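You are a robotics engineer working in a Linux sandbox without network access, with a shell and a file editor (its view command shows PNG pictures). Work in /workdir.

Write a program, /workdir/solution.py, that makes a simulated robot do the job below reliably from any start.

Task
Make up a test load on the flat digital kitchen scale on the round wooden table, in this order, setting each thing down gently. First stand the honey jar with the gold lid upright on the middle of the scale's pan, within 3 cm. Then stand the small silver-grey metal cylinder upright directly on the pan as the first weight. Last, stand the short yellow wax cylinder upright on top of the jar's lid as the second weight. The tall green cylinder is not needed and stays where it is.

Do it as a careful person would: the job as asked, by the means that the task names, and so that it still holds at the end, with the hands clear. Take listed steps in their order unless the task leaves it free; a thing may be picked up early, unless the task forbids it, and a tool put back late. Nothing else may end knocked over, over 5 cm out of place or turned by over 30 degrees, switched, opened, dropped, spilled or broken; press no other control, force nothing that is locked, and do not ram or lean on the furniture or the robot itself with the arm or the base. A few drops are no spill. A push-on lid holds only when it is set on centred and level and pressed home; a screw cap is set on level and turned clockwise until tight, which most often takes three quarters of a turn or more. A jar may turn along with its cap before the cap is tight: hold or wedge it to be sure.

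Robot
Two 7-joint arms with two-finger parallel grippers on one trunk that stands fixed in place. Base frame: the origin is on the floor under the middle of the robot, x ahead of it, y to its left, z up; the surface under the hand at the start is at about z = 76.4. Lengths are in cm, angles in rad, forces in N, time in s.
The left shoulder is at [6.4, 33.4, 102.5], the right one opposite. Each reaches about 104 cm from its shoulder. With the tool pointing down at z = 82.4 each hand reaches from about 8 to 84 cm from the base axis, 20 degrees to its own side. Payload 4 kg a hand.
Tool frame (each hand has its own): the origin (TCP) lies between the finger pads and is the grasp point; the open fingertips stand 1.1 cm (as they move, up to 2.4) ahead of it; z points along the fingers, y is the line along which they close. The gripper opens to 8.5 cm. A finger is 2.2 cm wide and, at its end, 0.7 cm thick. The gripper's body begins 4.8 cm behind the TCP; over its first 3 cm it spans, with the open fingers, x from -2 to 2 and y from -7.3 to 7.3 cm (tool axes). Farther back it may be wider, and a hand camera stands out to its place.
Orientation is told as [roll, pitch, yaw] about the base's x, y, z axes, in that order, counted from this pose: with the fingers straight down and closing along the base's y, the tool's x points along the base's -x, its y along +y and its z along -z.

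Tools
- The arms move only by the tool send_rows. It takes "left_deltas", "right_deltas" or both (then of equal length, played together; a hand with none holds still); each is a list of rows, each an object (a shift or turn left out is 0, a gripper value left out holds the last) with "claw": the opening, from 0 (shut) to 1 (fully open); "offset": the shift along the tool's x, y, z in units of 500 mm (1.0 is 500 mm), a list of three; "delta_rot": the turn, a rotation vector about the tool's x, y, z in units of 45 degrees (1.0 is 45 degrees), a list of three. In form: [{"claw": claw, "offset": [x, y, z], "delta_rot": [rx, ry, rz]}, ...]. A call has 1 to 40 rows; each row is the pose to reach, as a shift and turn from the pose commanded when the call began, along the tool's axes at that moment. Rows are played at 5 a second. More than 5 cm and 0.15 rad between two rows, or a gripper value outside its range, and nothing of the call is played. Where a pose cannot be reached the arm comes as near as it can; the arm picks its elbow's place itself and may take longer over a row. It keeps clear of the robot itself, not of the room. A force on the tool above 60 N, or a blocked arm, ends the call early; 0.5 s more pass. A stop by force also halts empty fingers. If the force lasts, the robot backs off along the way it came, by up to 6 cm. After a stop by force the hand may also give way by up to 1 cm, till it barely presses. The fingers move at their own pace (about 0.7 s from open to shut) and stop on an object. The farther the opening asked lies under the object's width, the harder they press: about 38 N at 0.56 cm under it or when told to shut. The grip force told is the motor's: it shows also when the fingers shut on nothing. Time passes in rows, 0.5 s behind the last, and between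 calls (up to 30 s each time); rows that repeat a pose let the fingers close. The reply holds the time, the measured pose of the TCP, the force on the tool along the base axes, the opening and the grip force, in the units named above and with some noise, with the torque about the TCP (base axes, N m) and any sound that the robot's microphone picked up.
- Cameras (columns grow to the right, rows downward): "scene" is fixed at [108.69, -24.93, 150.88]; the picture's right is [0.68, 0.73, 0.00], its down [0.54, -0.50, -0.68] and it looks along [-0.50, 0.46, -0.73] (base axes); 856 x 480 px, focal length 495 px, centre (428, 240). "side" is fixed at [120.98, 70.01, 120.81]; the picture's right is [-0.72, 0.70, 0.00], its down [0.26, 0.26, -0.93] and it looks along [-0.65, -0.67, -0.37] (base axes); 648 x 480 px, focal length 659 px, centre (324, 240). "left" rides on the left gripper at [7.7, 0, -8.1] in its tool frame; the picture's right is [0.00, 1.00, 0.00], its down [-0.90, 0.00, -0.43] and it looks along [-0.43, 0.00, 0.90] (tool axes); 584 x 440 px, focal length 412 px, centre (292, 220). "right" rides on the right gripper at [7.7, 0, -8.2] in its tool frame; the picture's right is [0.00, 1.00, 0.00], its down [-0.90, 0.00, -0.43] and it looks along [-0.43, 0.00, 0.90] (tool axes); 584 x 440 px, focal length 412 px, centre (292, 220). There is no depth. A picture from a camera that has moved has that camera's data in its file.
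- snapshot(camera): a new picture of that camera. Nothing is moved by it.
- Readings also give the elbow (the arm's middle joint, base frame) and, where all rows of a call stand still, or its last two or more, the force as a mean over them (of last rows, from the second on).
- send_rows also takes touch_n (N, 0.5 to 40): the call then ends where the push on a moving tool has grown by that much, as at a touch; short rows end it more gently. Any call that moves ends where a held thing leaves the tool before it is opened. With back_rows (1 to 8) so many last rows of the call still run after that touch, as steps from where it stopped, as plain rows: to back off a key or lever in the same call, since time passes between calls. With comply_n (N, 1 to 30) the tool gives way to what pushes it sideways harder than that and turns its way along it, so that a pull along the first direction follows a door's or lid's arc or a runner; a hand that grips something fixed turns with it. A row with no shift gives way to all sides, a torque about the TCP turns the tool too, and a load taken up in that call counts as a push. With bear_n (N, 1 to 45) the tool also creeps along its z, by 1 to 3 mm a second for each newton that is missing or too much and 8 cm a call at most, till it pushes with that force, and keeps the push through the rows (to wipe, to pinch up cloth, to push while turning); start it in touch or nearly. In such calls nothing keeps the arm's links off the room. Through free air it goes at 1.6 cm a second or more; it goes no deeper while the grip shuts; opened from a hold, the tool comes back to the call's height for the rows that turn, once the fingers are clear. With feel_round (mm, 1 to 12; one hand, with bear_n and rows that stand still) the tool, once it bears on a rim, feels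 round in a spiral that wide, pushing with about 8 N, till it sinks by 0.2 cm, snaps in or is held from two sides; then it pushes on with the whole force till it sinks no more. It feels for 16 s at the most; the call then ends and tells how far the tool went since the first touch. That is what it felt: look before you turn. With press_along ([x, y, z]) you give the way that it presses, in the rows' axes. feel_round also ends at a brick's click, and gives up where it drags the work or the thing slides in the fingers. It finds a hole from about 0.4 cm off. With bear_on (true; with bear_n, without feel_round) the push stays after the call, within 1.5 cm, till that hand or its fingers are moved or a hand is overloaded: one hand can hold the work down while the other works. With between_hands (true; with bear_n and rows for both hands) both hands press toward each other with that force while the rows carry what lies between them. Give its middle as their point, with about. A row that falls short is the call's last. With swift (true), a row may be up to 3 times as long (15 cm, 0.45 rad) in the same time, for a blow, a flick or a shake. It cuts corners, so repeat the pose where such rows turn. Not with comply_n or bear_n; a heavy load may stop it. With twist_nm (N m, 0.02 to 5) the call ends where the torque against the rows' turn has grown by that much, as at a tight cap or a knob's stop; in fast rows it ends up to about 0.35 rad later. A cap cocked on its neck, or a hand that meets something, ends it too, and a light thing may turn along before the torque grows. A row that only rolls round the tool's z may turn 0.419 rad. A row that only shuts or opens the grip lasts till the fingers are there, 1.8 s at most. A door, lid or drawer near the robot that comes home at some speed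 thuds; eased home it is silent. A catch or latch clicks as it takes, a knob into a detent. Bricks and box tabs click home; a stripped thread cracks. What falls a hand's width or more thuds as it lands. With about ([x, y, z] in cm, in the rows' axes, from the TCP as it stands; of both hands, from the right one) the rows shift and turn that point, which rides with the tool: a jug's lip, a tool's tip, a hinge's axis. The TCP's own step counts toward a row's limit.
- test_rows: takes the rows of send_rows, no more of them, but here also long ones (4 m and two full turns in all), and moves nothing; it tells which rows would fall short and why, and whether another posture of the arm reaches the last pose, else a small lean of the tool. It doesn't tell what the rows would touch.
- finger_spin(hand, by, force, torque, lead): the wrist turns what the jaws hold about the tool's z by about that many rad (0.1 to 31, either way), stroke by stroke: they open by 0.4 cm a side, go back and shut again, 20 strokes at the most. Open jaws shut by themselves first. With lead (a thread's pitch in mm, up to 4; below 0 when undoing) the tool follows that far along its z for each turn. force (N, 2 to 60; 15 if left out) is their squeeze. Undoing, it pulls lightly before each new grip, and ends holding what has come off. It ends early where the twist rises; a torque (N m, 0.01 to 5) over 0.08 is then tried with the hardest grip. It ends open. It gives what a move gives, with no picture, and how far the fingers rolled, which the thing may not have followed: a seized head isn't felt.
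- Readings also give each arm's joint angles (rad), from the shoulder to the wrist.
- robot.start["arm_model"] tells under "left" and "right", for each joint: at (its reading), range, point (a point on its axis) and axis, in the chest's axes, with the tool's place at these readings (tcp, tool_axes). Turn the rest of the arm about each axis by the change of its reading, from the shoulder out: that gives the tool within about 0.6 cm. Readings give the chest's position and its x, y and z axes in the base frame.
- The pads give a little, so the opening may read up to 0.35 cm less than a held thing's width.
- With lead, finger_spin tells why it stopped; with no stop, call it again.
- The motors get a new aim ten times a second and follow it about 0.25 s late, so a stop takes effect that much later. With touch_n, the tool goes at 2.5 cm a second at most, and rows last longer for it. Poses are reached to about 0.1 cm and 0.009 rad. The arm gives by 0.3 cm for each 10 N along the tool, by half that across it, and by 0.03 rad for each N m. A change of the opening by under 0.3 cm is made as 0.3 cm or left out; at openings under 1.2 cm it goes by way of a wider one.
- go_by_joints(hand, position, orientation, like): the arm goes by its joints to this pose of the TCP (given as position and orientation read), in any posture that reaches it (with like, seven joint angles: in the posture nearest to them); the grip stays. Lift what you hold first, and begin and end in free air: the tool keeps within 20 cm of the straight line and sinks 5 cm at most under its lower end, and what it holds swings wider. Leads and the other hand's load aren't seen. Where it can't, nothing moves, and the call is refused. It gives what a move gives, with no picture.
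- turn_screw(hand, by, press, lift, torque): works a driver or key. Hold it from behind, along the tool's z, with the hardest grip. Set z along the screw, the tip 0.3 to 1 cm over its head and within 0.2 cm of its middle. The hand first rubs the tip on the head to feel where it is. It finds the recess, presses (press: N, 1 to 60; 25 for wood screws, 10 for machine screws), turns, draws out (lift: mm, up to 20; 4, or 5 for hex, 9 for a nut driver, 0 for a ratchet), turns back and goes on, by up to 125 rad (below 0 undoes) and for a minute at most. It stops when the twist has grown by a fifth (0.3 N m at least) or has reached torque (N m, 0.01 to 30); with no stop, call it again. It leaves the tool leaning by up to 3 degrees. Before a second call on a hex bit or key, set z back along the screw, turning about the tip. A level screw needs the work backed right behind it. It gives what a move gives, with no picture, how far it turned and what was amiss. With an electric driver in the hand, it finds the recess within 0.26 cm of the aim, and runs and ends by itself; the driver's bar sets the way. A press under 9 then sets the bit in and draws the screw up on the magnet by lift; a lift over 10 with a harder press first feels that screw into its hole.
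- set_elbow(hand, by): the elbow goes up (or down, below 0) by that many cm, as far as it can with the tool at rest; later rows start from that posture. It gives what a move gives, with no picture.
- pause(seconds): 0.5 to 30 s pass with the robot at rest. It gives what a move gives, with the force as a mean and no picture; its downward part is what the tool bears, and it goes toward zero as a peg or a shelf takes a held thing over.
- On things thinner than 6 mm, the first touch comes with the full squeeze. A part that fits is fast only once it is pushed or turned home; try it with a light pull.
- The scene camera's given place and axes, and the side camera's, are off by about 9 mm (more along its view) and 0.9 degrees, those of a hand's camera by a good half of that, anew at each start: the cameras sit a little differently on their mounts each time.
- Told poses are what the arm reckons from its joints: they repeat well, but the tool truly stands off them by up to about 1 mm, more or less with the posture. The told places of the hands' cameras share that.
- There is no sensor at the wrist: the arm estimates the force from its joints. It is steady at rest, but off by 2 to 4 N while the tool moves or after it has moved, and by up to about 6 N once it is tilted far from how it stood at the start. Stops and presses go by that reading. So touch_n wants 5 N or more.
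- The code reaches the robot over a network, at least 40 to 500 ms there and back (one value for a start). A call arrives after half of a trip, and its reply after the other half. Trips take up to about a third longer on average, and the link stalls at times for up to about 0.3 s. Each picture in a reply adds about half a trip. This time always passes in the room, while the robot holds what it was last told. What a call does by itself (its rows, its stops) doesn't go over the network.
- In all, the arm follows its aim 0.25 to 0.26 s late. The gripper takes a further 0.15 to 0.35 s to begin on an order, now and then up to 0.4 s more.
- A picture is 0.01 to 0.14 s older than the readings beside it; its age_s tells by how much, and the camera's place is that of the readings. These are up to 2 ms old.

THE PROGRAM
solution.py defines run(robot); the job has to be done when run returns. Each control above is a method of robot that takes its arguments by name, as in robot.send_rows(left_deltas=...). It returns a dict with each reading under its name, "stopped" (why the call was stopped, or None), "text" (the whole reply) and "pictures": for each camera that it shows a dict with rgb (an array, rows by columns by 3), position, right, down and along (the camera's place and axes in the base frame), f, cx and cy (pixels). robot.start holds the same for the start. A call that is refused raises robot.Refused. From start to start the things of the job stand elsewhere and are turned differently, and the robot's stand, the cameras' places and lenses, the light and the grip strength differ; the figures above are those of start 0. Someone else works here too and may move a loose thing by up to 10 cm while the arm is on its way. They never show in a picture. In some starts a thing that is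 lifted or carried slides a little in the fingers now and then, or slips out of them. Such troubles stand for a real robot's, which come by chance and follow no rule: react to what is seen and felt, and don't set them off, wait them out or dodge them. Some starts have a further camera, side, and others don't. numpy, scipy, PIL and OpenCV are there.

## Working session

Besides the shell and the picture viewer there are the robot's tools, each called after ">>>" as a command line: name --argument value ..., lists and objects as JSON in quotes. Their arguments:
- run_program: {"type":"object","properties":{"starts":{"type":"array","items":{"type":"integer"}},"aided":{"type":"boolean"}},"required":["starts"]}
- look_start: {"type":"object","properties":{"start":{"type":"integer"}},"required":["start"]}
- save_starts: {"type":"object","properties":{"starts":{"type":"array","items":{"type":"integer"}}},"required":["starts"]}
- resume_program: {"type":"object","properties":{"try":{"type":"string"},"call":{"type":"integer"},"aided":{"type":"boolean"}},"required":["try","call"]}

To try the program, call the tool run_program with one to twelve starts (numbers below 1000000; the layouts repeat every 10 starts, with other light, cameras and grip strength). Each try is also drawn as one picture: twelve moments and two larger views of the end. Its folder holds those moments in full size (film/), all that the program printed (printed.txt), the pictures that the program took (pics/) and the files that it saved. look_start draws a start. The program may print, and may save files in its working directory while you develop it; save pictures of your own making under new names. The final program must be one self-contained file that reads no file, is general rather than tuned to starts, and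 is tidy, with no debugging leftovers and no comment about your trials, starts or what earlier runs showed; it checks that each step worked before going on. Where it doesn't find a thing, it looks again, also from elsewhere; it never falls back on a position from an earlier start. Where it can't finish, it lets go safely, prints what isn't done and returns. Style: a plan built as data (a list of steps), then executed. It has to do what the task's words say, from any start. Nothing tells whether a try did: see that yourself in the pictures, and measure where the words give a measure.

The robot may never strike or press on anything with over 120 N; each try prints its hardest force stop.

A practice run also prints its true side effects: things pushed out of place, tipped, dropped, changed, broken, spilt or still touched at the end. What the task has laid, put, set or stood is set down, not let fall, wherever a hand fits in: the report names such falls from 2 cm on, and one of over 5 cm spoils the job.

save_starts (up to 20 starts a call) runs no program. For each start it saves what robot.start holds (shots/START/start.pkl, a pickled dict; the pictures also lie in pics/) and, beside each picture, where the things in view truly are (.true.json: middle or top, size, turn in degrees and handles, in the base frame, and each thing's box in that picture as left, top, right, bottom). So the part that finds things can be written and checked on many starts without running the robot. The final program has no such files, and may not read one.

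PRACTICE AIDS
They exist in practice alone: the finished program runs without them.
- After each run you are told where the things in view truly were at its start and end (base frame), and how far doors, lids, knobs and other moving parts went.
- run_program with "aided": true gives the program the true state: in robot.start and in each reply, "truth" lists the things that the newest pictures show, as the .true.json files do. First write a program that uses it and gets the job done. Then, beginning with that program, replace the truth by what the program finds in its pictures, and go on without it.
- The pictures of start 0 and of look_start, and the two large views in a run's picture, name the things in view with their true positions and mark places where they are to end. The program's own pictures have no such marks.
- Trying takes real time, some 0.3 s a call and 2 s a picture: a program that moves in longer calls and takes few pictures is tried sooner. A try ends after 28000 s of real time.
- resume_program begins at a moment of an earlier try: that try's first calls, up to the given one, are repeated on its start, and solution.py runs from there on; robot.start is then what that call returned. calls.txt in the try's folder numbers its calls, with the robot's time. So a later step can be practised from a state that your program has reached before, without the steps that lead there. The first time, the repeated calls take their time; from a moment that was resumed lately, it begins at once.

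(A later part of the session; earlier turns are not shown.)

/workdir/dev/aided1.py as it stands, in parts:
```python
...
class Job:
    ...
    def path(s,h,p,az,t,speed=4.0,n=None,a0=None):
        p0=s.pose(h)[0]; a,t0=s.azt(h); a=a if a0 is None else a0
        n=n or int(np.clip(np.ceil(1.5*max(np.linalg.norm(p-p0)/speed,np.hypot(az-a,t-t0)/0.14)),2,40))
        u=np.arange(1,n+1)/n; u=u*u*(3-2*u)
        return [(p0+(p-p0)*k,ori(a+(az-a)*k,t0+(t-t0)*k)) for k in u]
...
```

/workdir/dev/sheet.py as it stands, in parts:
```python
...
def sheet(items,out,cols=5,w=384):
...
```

>>> run_program --starts '[100,101,102,103,104,105,106,107,108,109,110,111]' --aided false

```text
start 100: the program ran to its end; ended at 170 s after 73 calls; force stops 0; side effects: none; picture: runs/021_start100/film.png
truly, at the start (base frame, cm): honey jar middle [86.6, 38.6, 81.2], turned 20.0 degrees; kitchen scale pan top [66.8, 14.9, 78.2], turned -90.0 degrees; solder ingot middle [75.5, -5.7, 78.4], turned 109.0 degrees; cake of wax middle [89.1, 0.2, 78.6], turned 48.0 degrees; lid middle [86.6, 38.6, 85.6], turned 20.0 degrees; kitchen scale tare button middle [56.4, 9.4, 78.3], slid to -0.0 (shut 0.0, open 0.2); kitchen scale middle [65.0, 14.9, 77.3], turned -90.0 degrees; bar of polishing compound middle [83.0, 27.9, 80.4], turned -90.0 degrees
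truly, at the end (base frame, cm): honey jar middle [67.1, 14.6, 83.0], turned -1.0 degrees; kitchen scale pan top [66.8, 14.9, 78.2], turned -90.0 degrees; solder ingot middle [62.3, 10.0, 80.2], turned 125.0 degrees; cake of wax middle [67.1, 14.7, 90.4], turned 49.0 degrees; lid middle [67.1, 14.6, 87.4], turned -1.0 degrees
truly, parts that move: kitchen scale tare button slides from 0 (shut) to 2 (open) mm: -0 at the start, -0 to -0 on the way, -0 at the end
Step: stand the honey jar on the middle of the pan
Step: stand the metal cylinder on the pan
Step: stand the wax cylinder on the jar's lid

start 101: the program ran to its end; ended at 319 s after 130 calls; force stops 0; side effects: none; picture: runs/021_start101/film.png
truly, at the start (base frame, cm): honey jar middle [60.0, 22.2, 81.2], turned 101.0 degrees; kitchen scale pan top [48.8, -5.0, 78.2], turned -90.0 degrees; solder ingot middle [50.1, -17.9, 78.4], turned 177.0 degrees; cake of wax middle [65.5, -9.3, 78.6], turned 94.0 degrees; lid middle [60.0, 22.2, 85.6], turned 101.0 degrees; kitchen scale tare button middle [38.4, -10.5, 78.3], slid to -0.0 (shut 0.0, open 0.2); kitchen scale middle [47.0, -5.0, 77.3], turned -90.0 degrees; bar of polishing compound middle [65.0, 8.0, 80.4], turned -90.0 degrees
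truly, at the end (base frame, cm): honey jar middle [49.2, -5.3, 83.0], turned 71.0 degrees; kitchen scale pan top [48.8, -5.0, 78.2], turned -90.0 degrees; solder ingot middle [44.3, -0.7, 80.2], turned 75.0 degrees; cake of wax middle [49.2, -5.1, 90.4], turned 105.0 degrees; lid middle [49.2, -5.3, 87.4], turned 71.0 degrees
truly, parts that move: kitchen scale tare button slides from 0 (shut) to 2 (open) mm: -0 at the start, -0 to -0 on the way, -0 at the end
Step: stand the honey jar on the middle of the pan
Step: stand the metal cylinder on the pan
Trouble: the metal cylinder is not where it was
Step: stand the metal cylinder on the pan
Trouble: the left arm stopped: stopped in row 16 (left hand): the held thing left the tool; the commanded pose is now the measured one
Step: stand the metal cylinder on the pan
Trouble: the metal cylinder is not where it was
Step: stand the metal cylinder on the pan
Trouble: the metal cylinder is not where it was
Step: stand the metal cylinder on the pan
Step: stand the wax cylinder on the jar's lid

start 102: the program ran to its end; ended at 199 s after 89 calls; force stops 0; side effects: none; picture: runs/021_start102/film.png
truly, at the start (base frame, cm): honey jar middle [64.3, 33.3, 81.2], turned -52.0 degrees; kitchen scale pan top [61.8, 9.5, 78.2], turned -90.0 degrees; solder ingot middle [63.2, -2.4, 78.4], turned -162.0 degrees; cake of wax middle [47.4, -7.2, 78.6], turned 34.0 degrees; lid middle [64.3, 33.3, 85.6], turned -52.0 degrees; kitchen scale tare button middle [51.4, 4.0, 78.3], slid to -0.0 (shut 0.0, open 0.2); kitchen scale middle [60.0, 9.5, 77.3], turned -90.0 degrees
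truly, at the end (base frame, cm): honey jar middle [62.0, 9.5, 83.0], turned -50.0 degrees; kitchen scale pan top [61.8, 9.5, 78.2], turned -90.0 degrees; solder ingot middle [57.6, 5.2, 80.2], turned 146.0 degrees; cake of wax middle [62.1, 9.6, 90.4], turned 57.0 degrees; lid middle [62.0, 9.5, 87.4], turned -50.0 degrees
truly, parts that move: kitchen scale tare button slides from 0 (shut) to 2 (open) mm: -0 at the start, -0 to -0 on the way, -0 at the end
Step: stand the honey jar on the middle of the pan
Trouble: the left arm stopped: stopped in row 7 (left hand): the held thing left the tool; the commanded pose is now the measured one
Step: stand the honey jar on the middle of the pan
Step: stand the metal cylinder on the pan
Step: stand the wax cylinder on the jar's lid

start 103: the program ran to its end; ended at 182 s after 73 calls; force stops 0; side effects: none; picture: runs/021_start103/film.png
truly, at the start (base frame, cm): honey jar middle [94.1, 27.4, 81.2], turned -109.0 degrees; kitchen scale pan top [74.6, 0.0, 78.2], turned -90.0 degrees; solder ingot middle [72.4, -38.9, 78.4], turned 157.0 degrees; cake of wax middle [66.2, -27.5, 78.6], turned 106.0 degrees; lid middle [94.1, 27.4, 85.6], turned -109.0 degrees; kitchen scale tare button middle [64.2, -5.5, 78.3], slid to -0.0 (shut 0.0, open 0.2); kitchen scale middle [72.8, 0.0, 77.3], turned -90.0 degrees
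truly, at the end (base frame, cm): honey jar middle [74.7, -0.1, 83.0], turned -164.0 degrees; kitchen scale pan top [74.6, 0.0, 78.2], turned -90.0 degrees; solder ingot middle [70.3, -4.6, 80.2], turned -159.0 degrees; cake of wax middle [74.6, 0.1, 90.4], turned 126.0 degrees; lid middle [74.7, -0.1, 87.4], turned -164.0 degrees
truly, parts that move: kitchen scale tare button slides from 0 (shut) to 2 (open) mm: -0 at the start, -0 to -0 on the way, -0 at the end
Step: stand the honey jar on the middle of the pan
Step: stand the metal cylinder on the pan
Step: stand the wax cylinder on the jar's lid

start 104: the program ran to its end; ended at 232 s after 106 calls; force stops 0; side effects: none; picture: runs/021_start104/film.png
truly, at the start (base frame, cm): honey jar middle [41.7, -10.3, 81.2], turned -136.0 degrees; kitchen scale pan top [61.8, -17.6, 78.2], turned -90.0 degrees; solder ingot middle [74.8, -26.8, 78.4], turned -19.0 degrees; cake of wax middle [82.9, -20.4, 78.6], turned -154.0 degrees; lid middle [41.7, -10.3, 85.6], turned -136.0 degrees; kitchen scale tare button middle [51.4, -23.1, 78.3], slid to -0.0 (shut 0.0, open 0.2); kitchen scale middle [60.0, -17.6, 77.3], turned -90.0 degrees
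truly, at the end (base frame, cm): honey jar middle [62.0, -17.7, 83.0], turned -153.0 degrees; kitchen scale pan top [61.8, -17.6, 78.2], turned -90.0 degrees; solder ingot middle [57.2, -22.3, 80.2], turned -83.0 degrees; cake of wax middle [61.9, -17.7, 90.4], turned -148.0 degrees; lid middle [62.0, -17.7, 87.4], turned -153.0 degrees; kitchen scale tare button middle [51.4, -23.1, 78.3], slid to -0.0 (shut 0.0, open 0.2)
truly, parts that move: kitchen scale tare button slides from 0 (shut) to 2 (open) mm: -0 at the start, -0 to -0 on the way, -0 at the end
Step: stand the honey jar on the middle of the pan
Step: stand the metal cylinder on the pan
Trouble: the metal cylinder is not where it was
Step: stand the metal cylinder on the pan
Trouble: the right arm stopped: stopped in row 13 (right hand): the held thing left the tool; the commanded pose is now the measured one
Step: stand the metal cylinder on the pan
Step: stand the wax cylinder on the jar's lid

start 105: the program ran to its end; ended at 194 s after 87 calls; force stops 0; side effects: none; picture: runs/021_start105/film.png
truly, at the start (base frame, cm): honey jar middle [57.6, 22.2, 81.2], turned -21.0 degrees; kitchen scale pan top [62.2, 0.0, 78.2], turned -90.0 degrees; solder ingot middle [64.1, -25.5, 78.4], turned -7.0 degrees; cake of wax middle [66.7, -19.6, 78.6], turned 60.0 degrees; lid middle [57.6, 22.2, 85.6], turned -21.0 degrees; kitchen scale tare button middle [51.8, -5.5, 78.3], slid to -0.0 (shut 0.0, open 0.2); kitchen scale middle [60.4, 0.0, 77.3], turned -90.0 degrees; bar of polishing compound middle [78.4, 13.0, 80.4], turned -90.0 degrees
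truly, at the end (base frame, cm): honey jar middle [62.3, 0.3, 83.0], turned -16.0 degrees; kitchen scale pan top [62.2, 0.0, 78.2], turned -90.0 degrees; solder ingot middle [57.9, -4.3, 80.2], turned 28.0 degrees; cake of wax middle [62.3, 0.3, 90.4], turned 78.0 degrees; lid middle [62.3, 0.3, 87.4], turned -16.0 degrees
truly, parts that move: kitchen scale tare button slides from 0 (shut) to 2 (open) mm: -0 at the start, -0 to -0 on the way, -0 at the end
Step: stand the honey jar on the middle of the pan
Step: stand the metal cylinder on the pan
Trouble: the right arm stopped: stopped in row 9 (right hand): the held thing left the tool; the commanded pose is now the measured one
Step: stand the metal cylinder on the pan
Step: stand the wax cylinder on the jar's lid

start 106: the program ran to its end; ended at 165 s after 73 calls; force stops 0; side effects: none; picture: runs/021_start106/film.png
truly, at the start (base frame, cm): honey jar middle [68.2, 25.7, 81.2], turned 151.0 degrees; kitchen scale pan top [61.8, 8.8, 78.2], turned -90.0 degrees; solder ingot middle [57.2, -25.9, 78.4], turned -37.0 degrees; cake of wax middle [76.8, 7.1, 78.6], turned -11.0 degrees; lid middle [68.2, 25.7, 85.6], turned 151.0 degrees; kitchen scale middle [60.0, 8.8, 77.3], turned -90.0 degrees; kitchen scale tare button middle [51.4, 3.3, 78.3], slid to -0.0 (shut 0.0, open 0.2); bar of polishing compound middle [78.0, 21.8, 80.4], turned -90.0 degrees
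truly, at the end (base frame, cm): honey jar middle [62.3, 8.8, 83.0], turned 135.0 degrees; kitchen scale pan top [61.8, 8.8, 78.2], turned -90.0 degrees; solder ingot middle [57.6, 4.4, 80.2], turned -10.0 degrees; cake of wax middle [62.4, 8.9, 90.4], turned 10.0 degrees; lid middle [62.3, 8.8, 87.4], turned 135.0 degrees
truly, parts that move: kitchen scale tare button slides from 0 (shut) to 2 (open) mm: -0 at the start, -0 to -0 on the way, -0 at the end
Step: stand the honey jar on the middle of the pan
Step: stand the metal cylinder on the pan
Step: stand the wax cylinder on the jar's lid

start 107: the program ran to its end; ended at 167 s after 75 calls; force stops 0; side effects: none; picture: runs/021_start107/film.png
truly, at the start (base frame, cm): honey jar middle [57.7, 17.1, 81.2], turned 6.0 degrees; kitchen scale pan top [53.0, -5.0, 78.2], turned -90.0 degrees; solder ingot middle [45.9, -19.5, 78.4], turned 105.0 degrees; cake of wax middle [78.3, -18.3, 78.6], turned -1.0 degrees; lid middle [57.7, 17.1, 85.6], turned 6.0 degrees; kitchen scale tare button middle [42.6, -10.5, 78.3], slid to -0.0 (shut 0.0, open 0.2); kitchen scale middle [51.2, -5.0, 77.3], turned -90.0 degrees; bar of polishing compound middle [69.2, 8.0, 80.4], turned -90.0 degrees
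truly, at the end (base frame, cm): honey jar middle [53.0, -5.0, 83.0], turned -16.0 degrees; kitchen scale pan top [53.0, -5.0, 78.2], turned -90.0 degrees; solder ingot middle [48.7, -9.6, 80.2], turned 131.0 degrees; cake of wax middle [52.9, -5.0, 90.4], turned 18.0 degrees; lid middle [53.0, -5.0, 87.4], turned -16.0 degrees
truly, parts that move: kitchen scale tare button slides from 0 (shut) to 2 (open) mm: -0 at the start, -0 to -0 on the way, -0 at the end
Step: stand the honey jar on the middle of the pan
Step: stand the metal cylinder on the pan
Step: stand the wax cylinder on the jar's lid

start 108: the program ran to its end; ended at 174 s after 75 calls; force stops 0; side effects: none; picture: runs/021_start108/film.png
truly, at the start (base frame, cm): honey jar middle [80.4, 46.2, 81.2], turned 130.0 degrees; kitchen scale pan top [61.8, 16.9, 78.2], turned -90.0 degrees; solder ingot middle [62.4, -17.2, 78.4], turned -126.0 degrees; cake of wax middle [56.5, -10.1, 78.6], turned 131.0 degrees; lid middle [80.4, 46.2, 85.6], turned 130.0 degrees; kitchen scale tare button middle [51.4, 11.4, 78.3], slid to -0.0 (shut 0.0, open 0.2); kitchen scale middle [60.0, 16.9, 77.3], turned -90.0 degrees
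truly, at the end (base frame, cm): honey jar middle [61.4, 17.1, 83.0], turned 104.0 degrees; kitchen scale pan top [61.8, 16.9, 78.2], turned -90.0 degrees; solder ingot middle [57.0, 12.5, 80.2], turned -100.0 degrees; cake of wax middle [61.3, 17.3, 90.4], turned 155.0 degrees; lid middle [61.4, 17.1, 87.4], turned 104.0 degrees
truly, parts that move: kitchen scale tare button slides from 0 (shut) to 2 (open) mm: -0 at the start, -0 to -0 on the way, -0 at the end
Step: stand the honey jar on the middle of the pan
Step: stand the metal cylinder on the pan
Step: stand the wax cylinder on the jar's lid

start 109: the program ran to its end; ended at 167 s after 73 calls; force stops 0; side effects: none; picture: runs/021_start109/film.png
truly, at the start (base frame, cm): honey jar middle [53.6, 5.7, 81.2], turned 92.0 degrees; kitchen scale pan top [72.0, 0.0, 78.2], turned -90.0 degrees; solder ingot middle [42.9, -12.7, 78.4], turned -42.0 degrees; cake of wax middle [57.0, -16.7, 78.6], turned 60.0 degrees; lid middle [53.6, 5.7, 85.6], turned 92.0 degrees; kitchen scale tare button middle [61.6, -5.5, 78.3], slid to -0.0 (shut 0.0, open 0.2)
truly, at the end (base frame, cm): honey jar middle [72.3, -0.4, 83.0], turned 96.0 degrees; kitchen scale pan top [72.0, 0.0, 78.2], turned -90.0 degrees; solder ingot middle [67.5, 4.3, 80.2], turned -32.0 degrees; cake of wax middle [72.2, -0.6, 90.4], turned 77.0 degrees; lid middle [72.3, -0.4, 87.4], turned 96.0 degrees
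truly, parts that move: kitchen scale tare button slides from 0 (shut) to 2 (open) mm: -0 at the start, -0 to -0 on the way, -0 at the end
Step: stand the honey jar on the middle of the pan
Step: stand the metal cylinder on the pan
Step: stand the wax cylinder on the jar's lid

start 110: the program ran to its end; ended at 197 s after 92 calls; force stops 0; side effects: none; picture: runs/021_start110/film.png
truly, at the start (base frame, cm): honey jar middle [86.6, 38.6, 81.2], turned 20.0 degrees; kitchen scale pan top [66.8, 14.9, 78.2], turned -90.0 degrees; solder ingot middle [75.5, -5.7, 78.4], turned 109.0 degrees; cake of wax middle [89.1, 0.2, 78.6], turned 48.0 degrees; lid middle [86.6, 38.6, 85.6], turned 20.0 degrees; kitchen scale tare button middle [56.4, 9.4, 78.3], slid to -0.0 (shut 0.0, open 0.2); kitchen scale middle [65.0, 14.9, 77.3], turned -90.0 degrees; bar of polishing compound middle [83.0, 27.9, 80.4], turned -90.0 degrees
truly, at the end (base frame, cm): honey jar middle [67.2, 14.8, 83.0], turned -2.0 degrees; kitchen scale pan top [66.8, 14.9, 78.2], turned -90.0 degrees; solder ingot middle [62.0, 10.5, 80.2], turned 122.0 degrees; cake of wax middle [67.6, 14.9, 90.4], turned 64.0 degrees; lid middle [67.2, 14.8, 87.4], turned -2.0 degrees
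truly, parts that move: kitchen scale tare button slides from 0 (shut) to 2 (open) mm: -0 at the start, -0 to -0 on the way, -0 at the end
Step: stand the honey jar on the middle of the pan
Step: stand the metal cylinder on the pan
Step: stand the wax cylinder on the jar's lid

start 111: the program ran to its end; ended at 277 s after 126 calls; force stops 0; side effects: none; picture: runs/021_start111/film.png
truly, at the start (base frame, cm): honey jar middle [60.0, 22.2, 81.2], turned 101.0 degrees; kitchen scale pan top [48.8, -5.0, 78.2], turned -90.0 degrees; solder ingot middle [50.1, -17.9, 78.4], turned 177.0 degrees; cake of wax middle [65.5, -9.3, 78.6], turned 94.0 degrees; lid middle [60.0, 22.2, 85.6], turned 101.0 degrees; kitchen scale middle [47.0, -5.0, 77.3], turned -90.0 degrees; kitchen scale tare button middle [38.4, -10.5, 78.3], slid to -0.0 (shut 0.0, open 0.2); bar of polishing compound middle [65.0, 8.0, 80.4], turned -90.0 degrees
truly, at the end (base frame, cm): honey jar middle [48.8, -4.7, 83.0], turned 71.0 degrees; kitchen scale pan top [48.8, -5.0, 78.2], turned -90.0 degrees; solder ingot middle [44.4, -9.1, 80.2], turned 160.0 degrees; cake of wax middle [48.8, -4.8, 90.4], turned 106.0 degrees; lid middle [48.8, -4.7, 87.4], turned 71.0 degrees
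truly, parts that move: kitchen scale tare button slides from 0 (shut) to 2 (open) mm: -0 at the start, -0 to -0 on the way, -0 at the end
Step: stand the honey jar on the middle of the pan
Step: stand the metal cylinder on the pan
Trouble: the metal cylinder is not where it was
Step: stand the metal cylinder on the pan
Trouble: the right arm stopped: stopped in row 1 (right hand): the held thing left the tool; the commanded pose is now the measured one
Step: stand the metal cylinder on the pan
Trouble: the right arm stopped: stopped in row 1 (right hand): the held thing left the tool; the commanded pose is now the measured one
Step: stand the metal cylinder on the pan
Trouble: the right arm stopped: stopped in row 5 (right hand): the held thing left the tool; the commanded pose is now the measured one
Step: stand the metal cylinder on the pan
Step: stand the wax cylinder on the jar's lid
```

View /workdir/runs/021_start111/film.png

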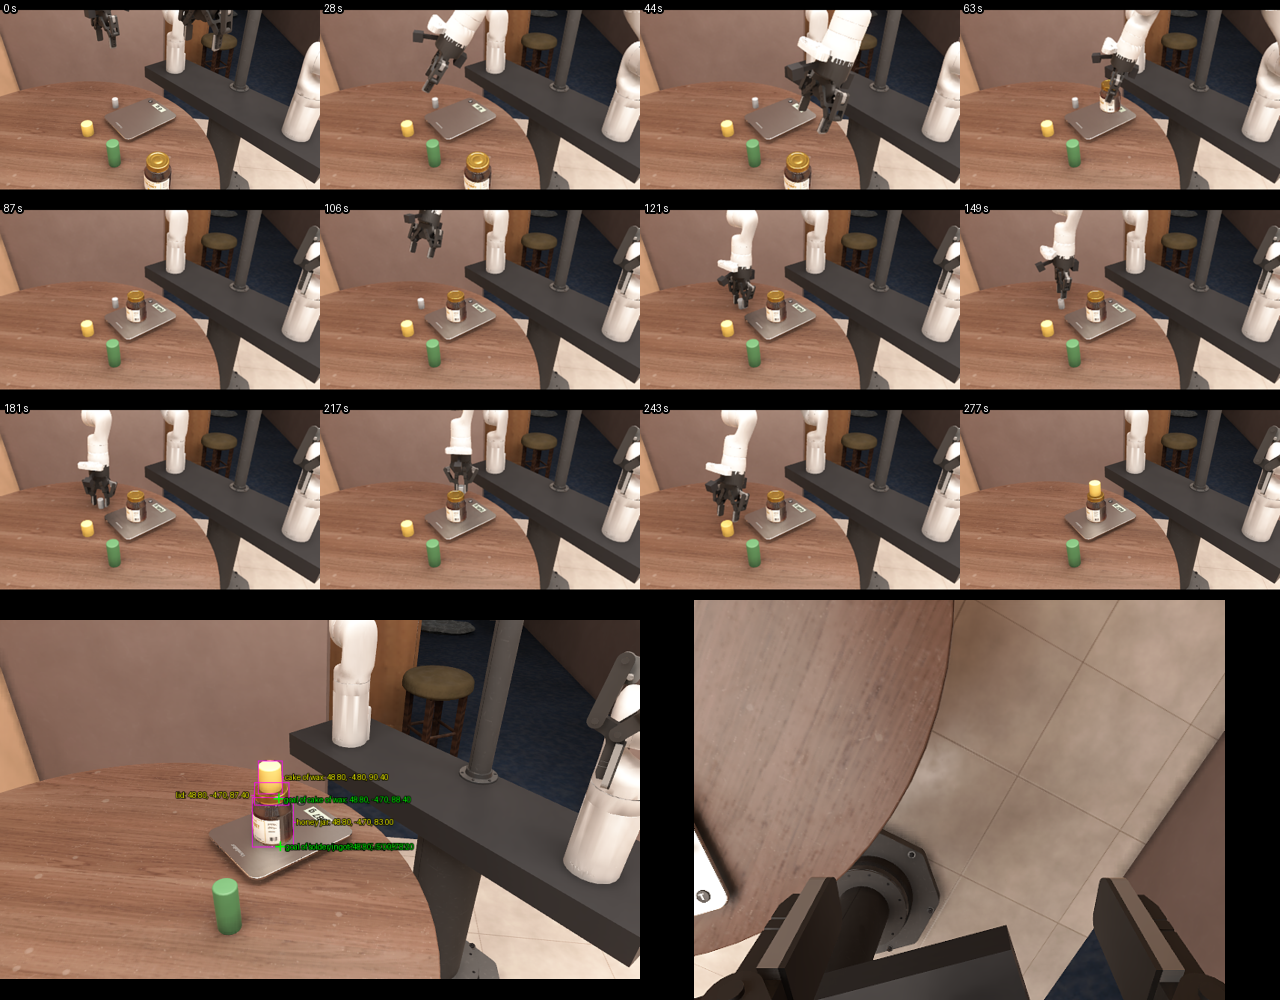

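```bash
cd /workdir; ls runs/021_start111/pics | grep png | tr '\n' ' '; echo; ls runs/021_start101/pics | grep png | tr '\n' ' '; cat dev/sheet.py; sed -n 1,130p runs/021_start111/calls.txt | tr '\n' ';' | sed 's/ s send_rows//g; s/ s snapshot/ PIC/g'
```

```text
000_left.png 000_right.png 000_scene.png 000_side.png 004_left.png 008_right.png 010_left.png 013_left.png 015_left.png 018_left.png 022_left.png 025_left.png 027_left.png 033_left.png 035_left.png 043_left.png 049_right.png 051_right.png 055_right.png 057_right.png 062_right.png 064_right.png 067_right.png 076_right.png 080_right.png 083_right.png 085_right.png 094_right.png 098_right.png 100_right.png 103_right.png 111_right.png 115_right.png 117_right.png 119_right.png 124_right.png 126_right.png 133_right.png 136_right.png 139_right.png 141_right.png 146_right.png 148_right.png 154_right.png 
000_left.png 000_right.png 000_scene.png 000_side.png 004_left.png 008_right.png 010_left.png 013_left.png 017_right.png 023_left.png 025_left.png 028_left.png 033_left.png 035_left.png 043_left.png 049_right.png 051_right.png 055_right.png 061_left.png 064_left.png 066_left.png 078_right.png 080_right.png 084_left.png 088_right.png 092_right.png 095_right.png 097_right.png 102_left.png 106_left.png 108_left.png 112_right.png 115_right.png 118_right.png 120_right.png 126_right.png 128_right.png 137_right.png 141_right.png 143_right.png 145_right.png 150_right.png 152_right.png 159_right.png import sys,pickle,numpy as np,cv2
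def sheet(items,out,cols=5,w=384):
    ims=[]
    for im,t in items:
        im=cv2.resize(im,(w,int(im.shape[0]*w/im.shape[1])),interpolation=cv2.INTER_AREA if w<im.shape[1] else cv2.INTER_CUBIC).copy()
        cv2.putText(im,t,(3,14),0,0.5,(255,0,255),1,cv2.LINE_AA); ims.append(im)
    h=max(i.shape[0] for i in ims); rows=(len(ims)+cols-1)//cols
    M=np.zeros((rows*h,cols*w,3),np.uint8)
    for k,im in enumerate(ims): M[k//cols*h:k//cols*h+im.shape[0],k%cols*w:(k%cols+1)*w]=im
    cv2.imwrite(out,M[...,::-1])
if __name__=='__main__':
    L=pickle.load(open(sys.argv[1]+'/log.pkl','rb'))
    idx=eval(sys.argv[2]) if len(sys.argv)>2 else range(len(L))
    sheet([(L[i]['pic']['rgb'],f"{i} {L[i]['tag']} {L[i]['cam']}") for i in idx],'/workdir/v/a.png',*(map(int,sys.argv[3:])))
1 8.5;2 9.4;3 9.6 PIC;4 18.4;5 19.3;6 19.5 PIC;7 22.9;8 23.1 PIC;9 28.3;10 28.5 PIC;11 32.5;12 32.7 PIC;13 38.1;14 38.3 PIC;15 43.8;16 46.9;17 47.1 PIC;18 50.2;19 50.5 PIC;20 53.1;21 53.3 PIC;22 55.5;23 57.7;24 63.4;25 63.6 PIC;26 65.3;27 65.5 PIC;28 73.0;29 74.5;30 76.8;31 78.2;32 79.7;33 79.9 PIC;34 86.8;35 91.1;36 95.3;37 95.5 PIC;38 98.5;39 98.7 PIC;40 100.6;41 103.1;42 103.3 PIC;43 105.9;44 106.1 PIC;45 110.8;46 115.0;47 115.3 PIC;48 118.3;49 118.5 PIC;50 121.2;51 121.4 PIC;52 123.6;53 125.4;54 125.9;55 128.6 s pause;56 130.3;57 132.2;58 134.4;59 134.6 PIC;60 141.0;61 145.2;62 145.4 PIC;63 148.5;64 148.7 PIC;65 151.4;66 151.6 PIC;67 153.7;68 155.6;69 156.1;70 158.8 s pause;71 160.3;72 162.4;73 164.5;74 164.7 PIC;75 170.7;76 174.9;77 175.2 PIC;78 178.2;79 178.4 PIC;80 181.1;81 181.3 PIC;82 182.7;83 184.7;84 187.4 s pause;85 189.1;86 191.0;87 193.1;88 193.3 PIC;89 198.8;90 203.1;91 203.3 PIC;92 206.3;93 206.5 PIC;94 209.2;95 209.4 PIC;96 211.5;97 213.3;98 216.8;99 217.0 PIC;100 218.7;101 218.9 PIC;102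 224.6;103 226.1;104 228.4;105 229.8;106 231.7;107 231.9 PIC;108 235.1;109 239.5;110 239.7 PIC;111 242.7;112 242.9 PIC;113 245.6;114 245.8 PIC;115 248.0;116 250.1;117 258.4;118 258.6 PIC;119 260.3;120 260.5 PIC;121 266.8;122 268.3;123 270.6;124 272.1;125 272.3 PIC;126 276.9;
```

```bash
cd /workdir; cat > dev/sheet2.py <<'EOF'
import sys,glob,cv2
sys.path.insert(0,'/workdir/dev')
from sheet import sheet
d=sys.argv[1]; items=[]
for n in sys.argv[2].split(','):
    f=glob.glob(f'{d}/pics/{int(n):03d}_*.png')[0]
    items.append((cv2.imread(f)[...,::-1],f.split('/')[-1]))
sheet(items,sys.argv[5] if len(sys.argv)>5 else '/workdir/v/a.png',int(sys.argv[3]),int(sys.argv[4]))
EOF
python3 dev/sheet2.py runs/021_start111 51,55,67,76,85,94,103,111,119,124,126,133 4 330 v/a.png; python3 dev/sheet2.py runs/021_start101 49,51,55,61,66,78,80,84,88,92,95,97,102,106,108,112,115,118,120,126 5 290 v/b.png
```

```text
(no output)
```

View /workdir/v/a.png

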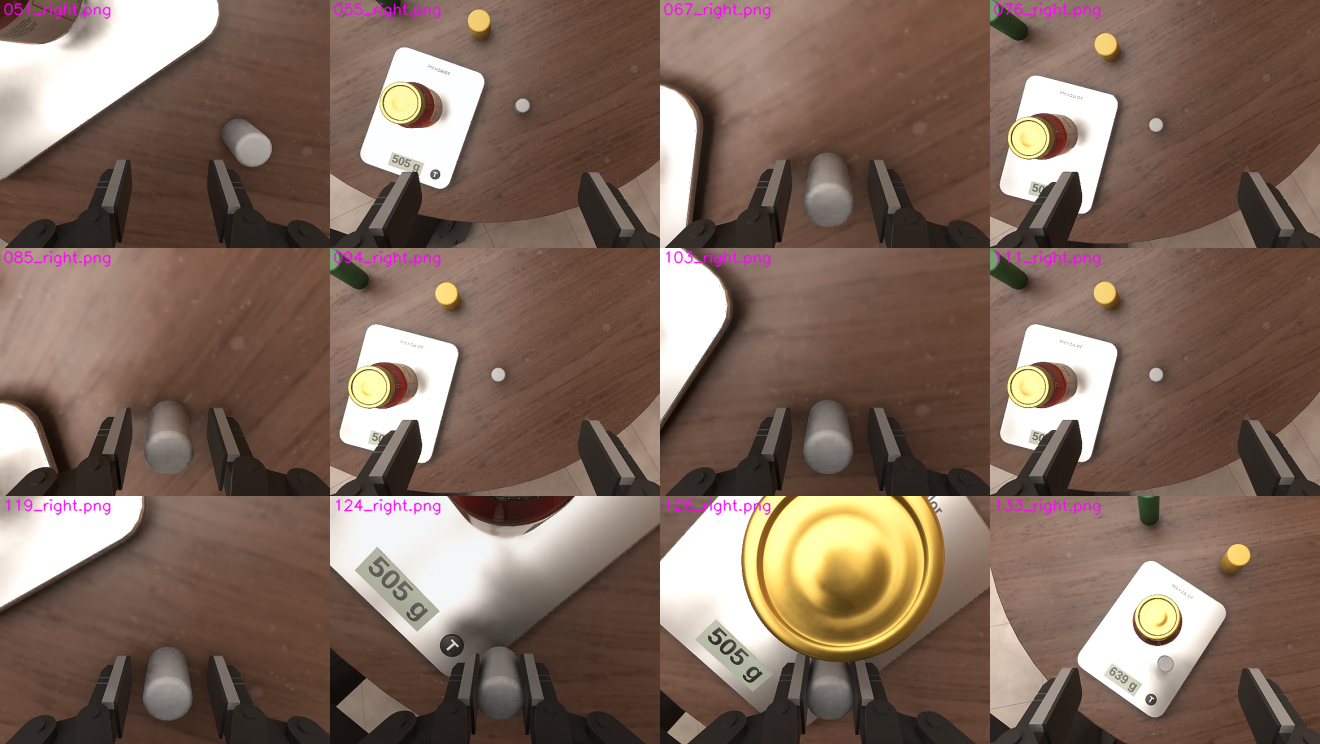

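View /workdir/v/b.png

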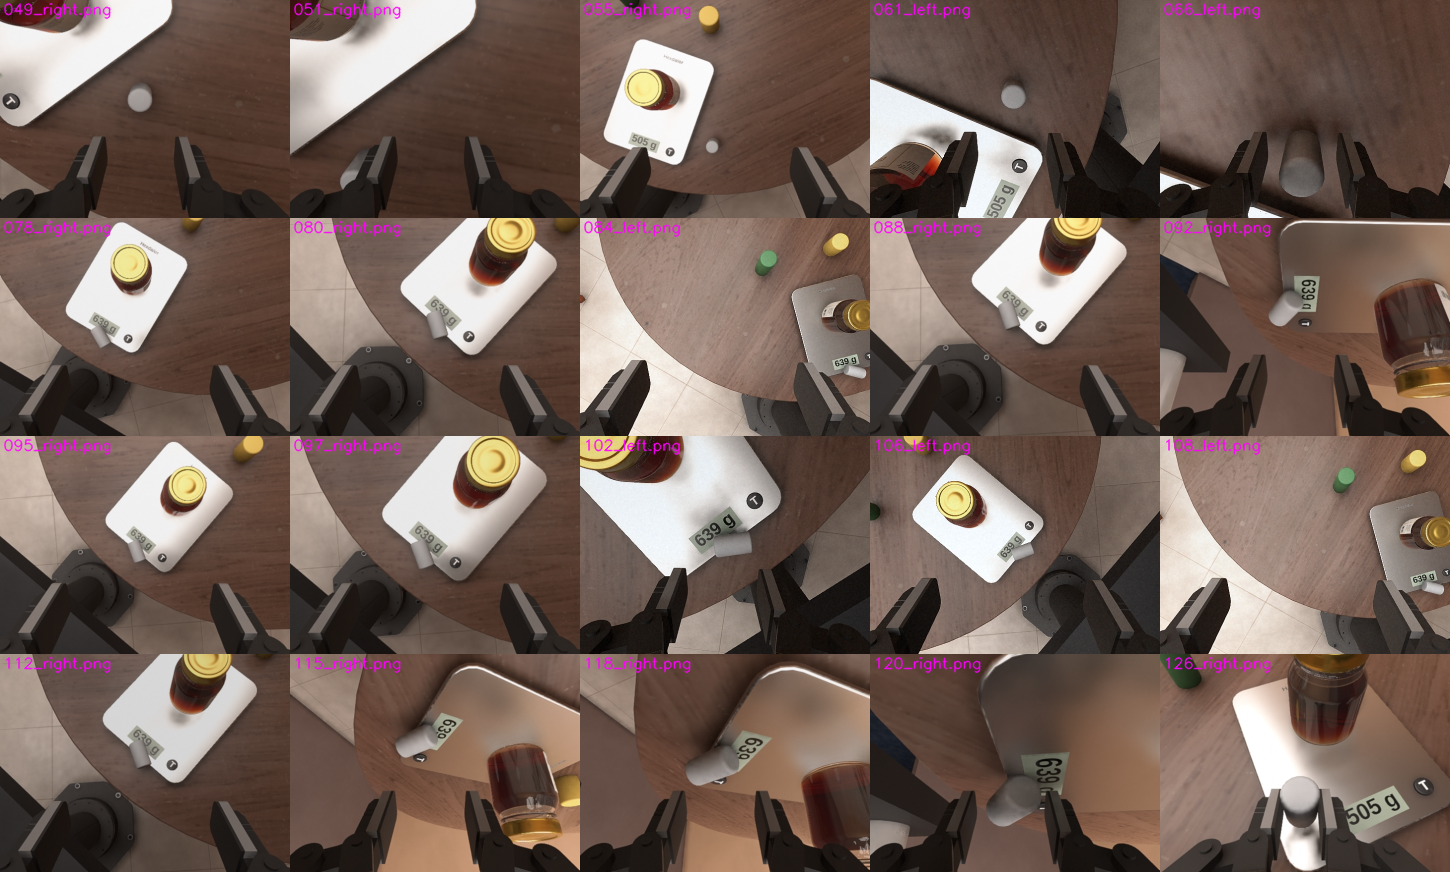

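>>> run_program --starts '[2012,3113,4214,5315,6416,7517,8618,9719,10820,11921,13022,14123]' --aided false

```text
start 2012: the program ran to its end; ended at 164 s after 71 calls; force stops 0; side effects: none; picture: runs/022_start2012/film.png
truly, at the start (base frame, cm): honey jar middle [64.3, 33.3, 81.2], turned -52.0 degrees; kitchen scale pan top [61.8, 9.5, 78.2], turned -90.0 degrees; solder ingot middle [63.2, -2.4, 78.4], turned -162.0 degrees; cake of wax middle [47.4, -7.2, 78.6], turned 34.0 degrees; lid middle [64.3, 33.3, 85.6], turned -52.0 degrees; kitchen scale tare button middle [51.4, 4.0, 78.3], slid to -0.0 (shut 0.0, open 0.2); kitchen scale middle [60.0, 9.5, 77.3], turned -90.0 degrees; bar of polishing compound middle [78.0, 22.5, 80.4], turned -90.0 degrees
truly, at the end (base frame, cm): honey jar middle [61.9, 9.5, 83.0], turned -68.0 degrees; kitchen scale pan top [61.8, 9.5, 78.2], turned -90.0 degrees; solder ingot middle [57.3, 5.1, 80.2], turned 146.0 degrees; cake of wax middle [61.9, 9.6, 90.4], turned 79.0 degrees; lid middle [61.9, 9.5, 87.4], turned -68.0 degrees
truly, parts that move: kitchen scale tare button slides from 0 (shut) to 2 (open) mm: -0 at the start, -0 to -0 on the way, -0 at the end
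Step: stand the honey jar on the middle of the pan
Step: stand the metal cylinder on the pan
Step: stand the wax cylinder on the jar's lid

start 3113: the program ran to its end; ended at 181 s after 73 calls; force stops 0; side effects: none; picture: runs/022_start3113/film.png
truly, at the start (base frame, cm): honey jar middle [94.1, 27.4, 81.2], turned -109.0 degrees; kitchen scale pan top [74.6, 0.0, 78.2], turned -90.0 degrees; solder ingot middle [72.4, -38.9, 78.4], turned 157.0 degrees; cake of wax middle [66.2, -27.5, 78.6], turned 106.0 degrees; lid middle [94.1, 27.4, 85.6], turned -109.0 degrees; kitchen scale tare button middle [64.2, -5.5, 78.3], slid to -0.0 (shut 0.0, open 0.2)
truly, at the end (base frame, cm): honey jar middle [74.8, -0.1, 83.0], turned -98.0 degrees; kitchen scale pan top [74.6, 0.0, 78.2], turned -90.0 degrees; solder ingot middle [70.3, -4.6, 80.2], turned -158.0 degrees; cake of wax middle [74.9, -0.1, 90.4], turned 126.0 degrees; lid middle [74.8, -0.1, 87.4], turned -98.0 degrees
truly, parts that move: kitchen scale tare button slides from 0 (shut) to 2 (open) mm: -0 at the start, -0 to -0 on the way, -0 at the end
Step: stand the honey jar on the middle of the pan
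Step: stand the metal cylinder on the pan
Step: stand the wax cylinder on the jar's lid

start 4214: the program ran to its end; ended at 192 s after 84 calls; force stops 0; side effects: none; picture: runs/022_start4214/film.png
truly, at the start (base frame, cm): honey jar middle [41.7, -10.3, 81.2], turned -136.0 degrees; kitchen scale pan top [61.8, -17.6, 78.2], turned -90.0 degrees; solder ingot middle [74.8, -26.8, 78.4], turned -19.0 degrees; cake of wax middle [82.9, -20.4, 78.6], turned -154.0 degrees; lid middle [41.7, -10.3, 85.6], turned -136.0 degrees; kitchen scale tare button middle [51.4, -23.1, 78.3], slid to -0.0 (shut 0.0, open 0.2); kitchen scale middle [60.0, -17.6, 77.3], turned -90.0 degrees; bar of polishing compound middle [78.0, -4.6, 80.4], turned -90.0 degrees
truly, at the end (base frame, cm): honey jar middle [62.0, -17.5, 83.0], turned -153.0 degrees; kitchen scale pan top [61.8, -17.6, 78.2], turned -90.0 degrees; solder ingot middle [57.3, -22.2, 80.2], turned -1.0 degrees; cake of wax middle [62.0, -17.4, 90.4], turned -147.0 degrees; lid middle [62.0, -17.5, 87.4], turned -153.0 degrees; kitchen scale tare button middle [51.4, -23.1, 78.3], slid to -0.0 (shut 0.0, open 0.2)
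truly, parts that move: kitchen scale tare button slides from 0 (shut) to 2 (open) mm: -0 at the start, -0 to -0 on the way, -0 at the end
Step: stand the honey jar on the middle of the pan
Step: stand the metal cylinder on the pan
Trouble: the metal cylinder is not where it was
Step: stand the metal cylinder on the pan
Step: stand the wax cylinder on the jar's lid

start 5315: the program ran to its end; ended at 183 s after 82 calls; force stops 0; side effects: none; picture: runs/022_start5315/film.png
truly, at the start (base frame, cm): honey jar middle [57.6, 22.2, 81.2], turned -21.0 degrees; kitchen scale pan top [62.2, 0.0, 78.2], turned -90.0 degrees; solder ingot middle [64.1, -25.5, 78.4], turned -7.0 degrees; cake of wax middle [66.7, -19.6, 78.6], turned 60.0 degrees; lid middle [57.6, 22.2, 85.6], turned -21.0 degrees; kitchen scale tare button middle [51.8, -5.5, 78.3], slid to -0.0 (shut 0.0, open 0.2); kitchen scale middle [60.4, 0.0, 77.3], turned -90.0 degrees; bar of polishing compound middle [78.4, 13.0, 80.4], turned -90.0 degrees
truly, at the end (base frame, cm): honey jar middle [62.1, 0.1, 83.0], turned -16.0 degrees; kitchen scale pan top [62.2, 0.0, 78.2], turned -90.0 degrees; solder ingot middle [57.5, -4.4, 80.2], turned -5.0 degrees; cake of wax middle [62.0, 0.1, 90.4], turned 78.0 degrees; lid middle [62.1, 0.1, 87.4], turned -16.0 degrees
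truly, parts that move: kitchen scale tare button slides from 0 (shut) to 2 (open) mm: -0 at the start, -0 to -0 on the way, -0 at the end
Step: stand the honey jar on the middle of the pan
Step: stand the metal cylinder on the pan
Step: stand the wax cylinder on the jar's lid
Trouble: the wax cylinder is not where it was
Step: stand the wax cylinder on the jar's lid

start 6416: the program ran to its end; ended at 207 s after 85 calls; force stops 0; side effects: none; picture: runs/022_start6416/film.png
truly, at the start (base frame, cm): honey jar middle [68.2, 25.7, 81.2], turned 151.0 degrees; kitchen scale pan top [61.8, 8.8, 78.2], turned -90.0 degrees; solder ingot middle [57.2, -25.9, 78.4], turned -38.0 degrees; cake of wax middle [76.8, 7.1, 78.6], turned -11.0 degrees; lid middle [68.2, 25.7, 85.6], turned 151.0 degrees; kitchen scale tare button middle [51.4, 3.3, 78.3], slid to -0.0 (shut 0.0, open 0.2); kitchen scale middle [60.0, 8.8, 77.3], turned -90.0 degrees
truly, at the end (base frame, cm): honey jar middle [62.2, 8.7, 83.0], turned 135.0 degrees; kitchen scale pan top [61.8, 8.8, 78.2], turned -90.0 degrees; solder ingot middle [57.4, 4.2, 80.2], turned -10.0 degrees; cake of wax middle [62.1, 8.6, 90.4], turned -15.0 degrees; lid middle [62.2, 8.7, 87.4], turned 135.0 degrees
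truly, parts that move: kitchen scale tare button slides from 0 (shut) to 2 (open) mm: -0 at the start, -0 to -0 on the way, -0 at the end
Step: stand the honey jar on the middle of the pan
Step: stand the metal cylinder on the pan
Trouble: the metal cylinder is not where it was
Step: stand the metal cylinder on the pan
Step: stand the wax cylinder on the jar's lid

start 7517: the program ran to its end; ended at 222 s after 91 calls; force stops 0; side effects: none; picture: runs/022_start7517/film.png
truly, at the start (base frame, cm): honey jar middle [57.7, 17.1, 81.2], turned 6.0 degrees; kitchen scale pan top [53.0, -5.0, 78.2], turned -90.0 degrees; solder ingot middle [45.9, -19.5, 78.4], turned 105.0 degrees; cake of wax middle [78.3, -18.3, 78.6], turned -1.0 degrees; lid middle [57.7, 17.1, 85.6], turned 6.0 degrees; bar of polishing compound middle [69.2, 8.0, 80.4], turned -90.0 degrees; kitchen scale tare button middle [42.6, -10.5, 78.3], slid to -0.0 (shut 0.0, open 0.2); kitchen scale middle [51.2, -5.0, 77.3], turned -90.0 degrees
truly, at the end (base frame, cm): honey jar middle [52.9, -4.9, 83.0], turned -16.0 degrees; kitchen scale pan top [53.0, -5.0, 78.2], turned -90.0 degrees; solder ingot middle [48.4, -9.5, 80.2], turned 131.0 degrees; cake of wax middle [52.8, -4.8, 90.4], turned 19.0 degrees; lid middle [52.9, -4.9, 87.4], turned -16.0 degrees
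truly, parts that move: kitchen scale tare button slides from 0 (shut) to 2 (open) mm: -0 at the start, -0 to -0 on the way, -0 at the end
Step: stand the honey jar on the middle of the pan
Step: stand the metal cylinder on the pan
Step: stand the wax cylinder on the jar's lid

start 8618: the program ran to its end; ended at 327 s after 125 calls; force stops 0; side effects: none; picture: runs/022_start8618/film.png
truly, at the start (base frame, cm): honey jar middle [80.4, 46.2, 81.2], turned 130.0 degrees; kitchen scale pan top [61.8, 16.9, 78.2], turned -90.0 degrees; solder ingot middle [62.4, -17.2, 78.4], turned -126.0 degrees; cake of wax middle [56.5, -10.1, 78.6], turned 131.0 degrees; lid middle [80.4, 46.2, 85.6], turned 130.0 degrees; kitchen scale tare button middle [51.4, 11.4, 78.3], slid to -0.0 (shut 0.0, open 0.2); kitchen scale middle [60.0, 16.9, 77.3], turned -90.0 degrees; bar of polishing compound middle [78.0, 29.9, 80.4], turned -90.0 degrees
truly, at the end (base frame, cm): honey jar middle [62.2, 16.9, 83.0], turned 104.0 degrees; kitchen scale pan top [61.8, 16.9, 78.2], turned -90.0 degrees; solder ingot middle [57.6, 12.5, 80.2], turned -113.0 degrees; cake of wax middle [62.1, 17.0, 90.4], turned 156.0 degrees; lid middle [62.2, 16.9, 87.4], turned 104.0 degrees
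truly, parts that move: kitchen scale tare button slides from 0 (shut) to 2 (open) mm: -0 at the start, -0 to -0 on the way, -0 at the end
Step: stand the honey jar on the middle of the pan
Step: stand the metal cylinder on the pan
Trouble: the right arm stopped: stopped in row 20 (right hand): the held thing left the tool; the commanded pose is now the measured one
Step: stand the metal cylinder on the pan
Step: stand the metal cylinder on the pan
Trouble: the left arm fell short
Step: stand the metal cylinder on the pan
Step: stand the wax cylinder on the jar's lid

start 9719: the program ran to its end; ended at 209 s after 83 calls; force stops 0; side effects: none; picture: runs/022_start9719/film.png
truly, at the start (base frame, cm): honey jar middle [53.6, 5.7, 81.2], turned 92.0 degrees; kitchen scale pan top [72.0, 0.0, 78.2], turned -90.0 degrees; solder ingot middle [42.9, -12.7, 78.4], turned -42.0 degrees; cake of wax middle [57.0, -16.7, 78.6], turned 60.0 degrees; lid middle [53.6, 5.7, 85.6], turned 92.0 degrees; kitchen scale tare button middle [61.6, -5.5, 78.3], slid to -0.0 (shut 0.0, open 0.2); kitchen scale middle [70.2, 0.0, 77.3], turned -90.0 degrees; bar of polishing compound middle [88.2, 13.0, 80.4], turned -90.0 degrees
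truly, at the end (base frame, cm): honey jar middle [71.8, 0.3, 83.0], turned 107.0 degrees; kitchen scale pan top [72.0, 0.0, 78.2], turned -90.0 degrees; solder ingot middle [67.4, -4.0, 80.2], turned -26.0 degrees; cake of wax middle [71.8, 0.4, 90.4], turned 78.0 degrees; lid middle [71.8, 0.3, 87.4], turned 107.0 degrees
truly, parts that move: kitchen scale tare button slides from 0 (shut) to 2 (open) mm: -0 at the start, -0 to -0 on the way, -0 at the end
Step: stand the honey jar on the middle of the pan
Step: stand the metal cylinder on the pan
Step: stand the wax cylinder on the jar's lid

start 10820: the program ran to its end; ended at 203 s after 75 calls; force stops 0; side effects: none; picture: runs/022_start10820/film.png
truly, at the start (base frame, cm): honey jar middle [86.6, 38.6, 81.2], turned 20.0 degrees; kitchen scale pan top [66.8, 14.9, 78.2], turned -90.0 degrees; solder ingot middle [75.5, -5.7, 78.4], turned 109.0 degrees; cake of wax middle [89.1, 0.2, 78.6], turned 48.0 degrees; lid middle [86.6, 38.6, 85.6], turned 20.0 degrees; kitchen scale tare button middle [56.4, 9.4, 78.3], slid to -0.0 (shut 0.0, open 0.2); kitchen scale middle [65.0, 14.9, 77.3], turned -90.0 degrees
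truly, at the end (base frame, cm): honey jar middle [67.1, 14.7, 83.0], turned -2.0 degrees; kitchen scale pan top [66.8, 14.9, 78.2], turned -90.0 degrees; solder ingot middle [62.5, 10.2, 80.2], turned 123.0 degrees; cake of wax middle [67.0, 14.7, 90.4], turned 65.0 degrees; lid middle [67.1, 14.7, 87.4], turned -2.0 degrees
truly, parts that move: kitchen scale tare button slides from 0 (shut) to 2 (open) mm: -0 at the start, -0 to -0 on the way, -0 at the end
Step: stand the honey jar on the middle of the pan
Step: stand the metal cylinder on the pan
Step: stand the wax cylinder on the jar's lid

start 11921: the program ran to its end; ended at 175 s after 73 calls; force stops 0; side effects: none; picture: runs/022_start11921/film.png
truly, at the start (base frame, cm): honey jar middle [60.0, 22.2, 81.2], turned 101.0 degrees; kitchen scale pan top [48.8, -5.0, 78.2], turned -90.0 degrees; solder ingot middle [50.1, -17.9, 78.4], turned 177.0 degrees; cake of wax middle [65.5, -9.3, 78.6], turned 94.0 degrees; lid middle [60.0, 22.2, 85.6], turned 101.0 degrees; kitchen scale tare button middle [38.4, -10.5, 78.3], slid to -0.0 (shut 0.0, open 0.2); kitchen scale middle [47.0, -5.0, 77.3], turned -90.0 degrees; bar of polishing compound middle [65.0, 8.0, 80.4], turned -90.0 degrees
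truly, at the end (base frame, cm): honey jar middle [48.6, -5.3, 83.0], turned 71.0 degrees; kitchen scale pan top [48.8, -5.0, 78.2], turned -90.0 degrees; solder ingot middle [44.1, -0.5, 80.2], turned -176.0 degrees; cake of wax middle [48.5, -5.4, 90.4], turned 106.0 degrees; lid middle [48.6, -5.3, 87.4], turned 71.0 degrees
truly, parts that move: kitchen scale tare button slides from 0 (shut) to 2 (open) mm: -0 at the start, -0 to -0 on the way, -0 at the end
Step: stand the honey jar on the middle of the pan
Step: stand the metal cylinder on the pan
Step: stand the wax cylinder on the jar's lid

start 13022: the program ran to its end; ended at 161 s after 69 calls; force stops 0; side effects: none; picture: runs/022_start13022/film.png
truly, at the start (base frame, cm): honey jar middle [64.3, 33.3, 81.2], turned -52.0 degrees; kitchen scale pan top [61.8, 9.5, 78.2], turned -90.0 degrees; solder ingot middle [63.2, -2.4, 78.4], turned -162.0 degrees; cake of wax middle [47.4, -7.2, 78.6], turned 34.0 degrees; lid middle [64.3, 33.3, 85.6], turned -52.0 degrees; kitchen scale tare button middle [51.4, 4.0, 78.3], slid to -0.0 (shut 0.0, open 0.2); kitchen scale middle [60.0, 9.5, 77.3], turned -90.0 degrees; bar of polishing compound middle [78.0, 22.5, 80.4], turned -90.0 degrees
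truly, at the end (base frame, cm): honey jar middle [62.1, 9.1, 83.0], turned -75.0 degrees; kitchen scale pan top [61.8, 9.5, 78.2], turned -90.0 degrees; solder ingot middle [57.5, 4.9, 80.2], turned 146.0 degrees; cake of wax middle [62.0, 9.2, 90.4], turned 58.0 degrees; lid middle [62.1, 9.1, 87.4], turned -75.0 degrees
truly, parts that move: kitchen scale tare button slides from 0 (shut) to 2 (open) mm: -0 at the start, -0 to -0 on the way, -0 at the end
Step: stand the honey jar on the middle of the pan
Step: stand the metal cylinder on the pan
Step: stand the wax cylinder on the jar's lid

start 14123: the program ran to its end; ended at 175 s after 79 calls; force stops 0; side effects: none; picture: runs/022_start14123/film.png
truly, at the start (base frame, cm): honey jar middle [94.1, 27.4, 81.2], turned -109.0 degrees; kitchen scale pan top [74.6, 0.0, 78.2], turned -90.0 degrees; solder ingot middle [72.4, -38.9, 78.4], turned 157.0 degrees; cake of wax middle [66.2, -27.5, 78.6], turned 106.0 degrees; lid middle [94.1, 27.4, 85.6], turned -109.0 degrees; kitchen scale tare button middle [64.2, -5.5, 78.3], slid to -0.0 (shut 0.0, open 0.2)
truly, at the end (base frame, cm): honey jar middle [74.7, -0.1, 83.0], turned -163.0 degrees; kitchen scale pan top [74.6, 0.0, 78.2], turned -90.0 degrees; solder ingot middle [69.9, -4.6, 80.2], turned -158.0 degrees; cake of wax middle [74.7, -0.4, 90.4], turned 125.0 degrees; lid middle [74.7, -0.1, 87.4], turned -163.0 degrees
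truly, parts that move: kitchen scale tare button slides from 0 (shut) to 2 (open) mm: -0 at the start, -0 to -0 on the way, -0 at the end
Step: stand the honey jar on the middle of the pan
Step: stand the metal cylinder on the pan
Step: stand the wax cylinder on the jar's lid
```

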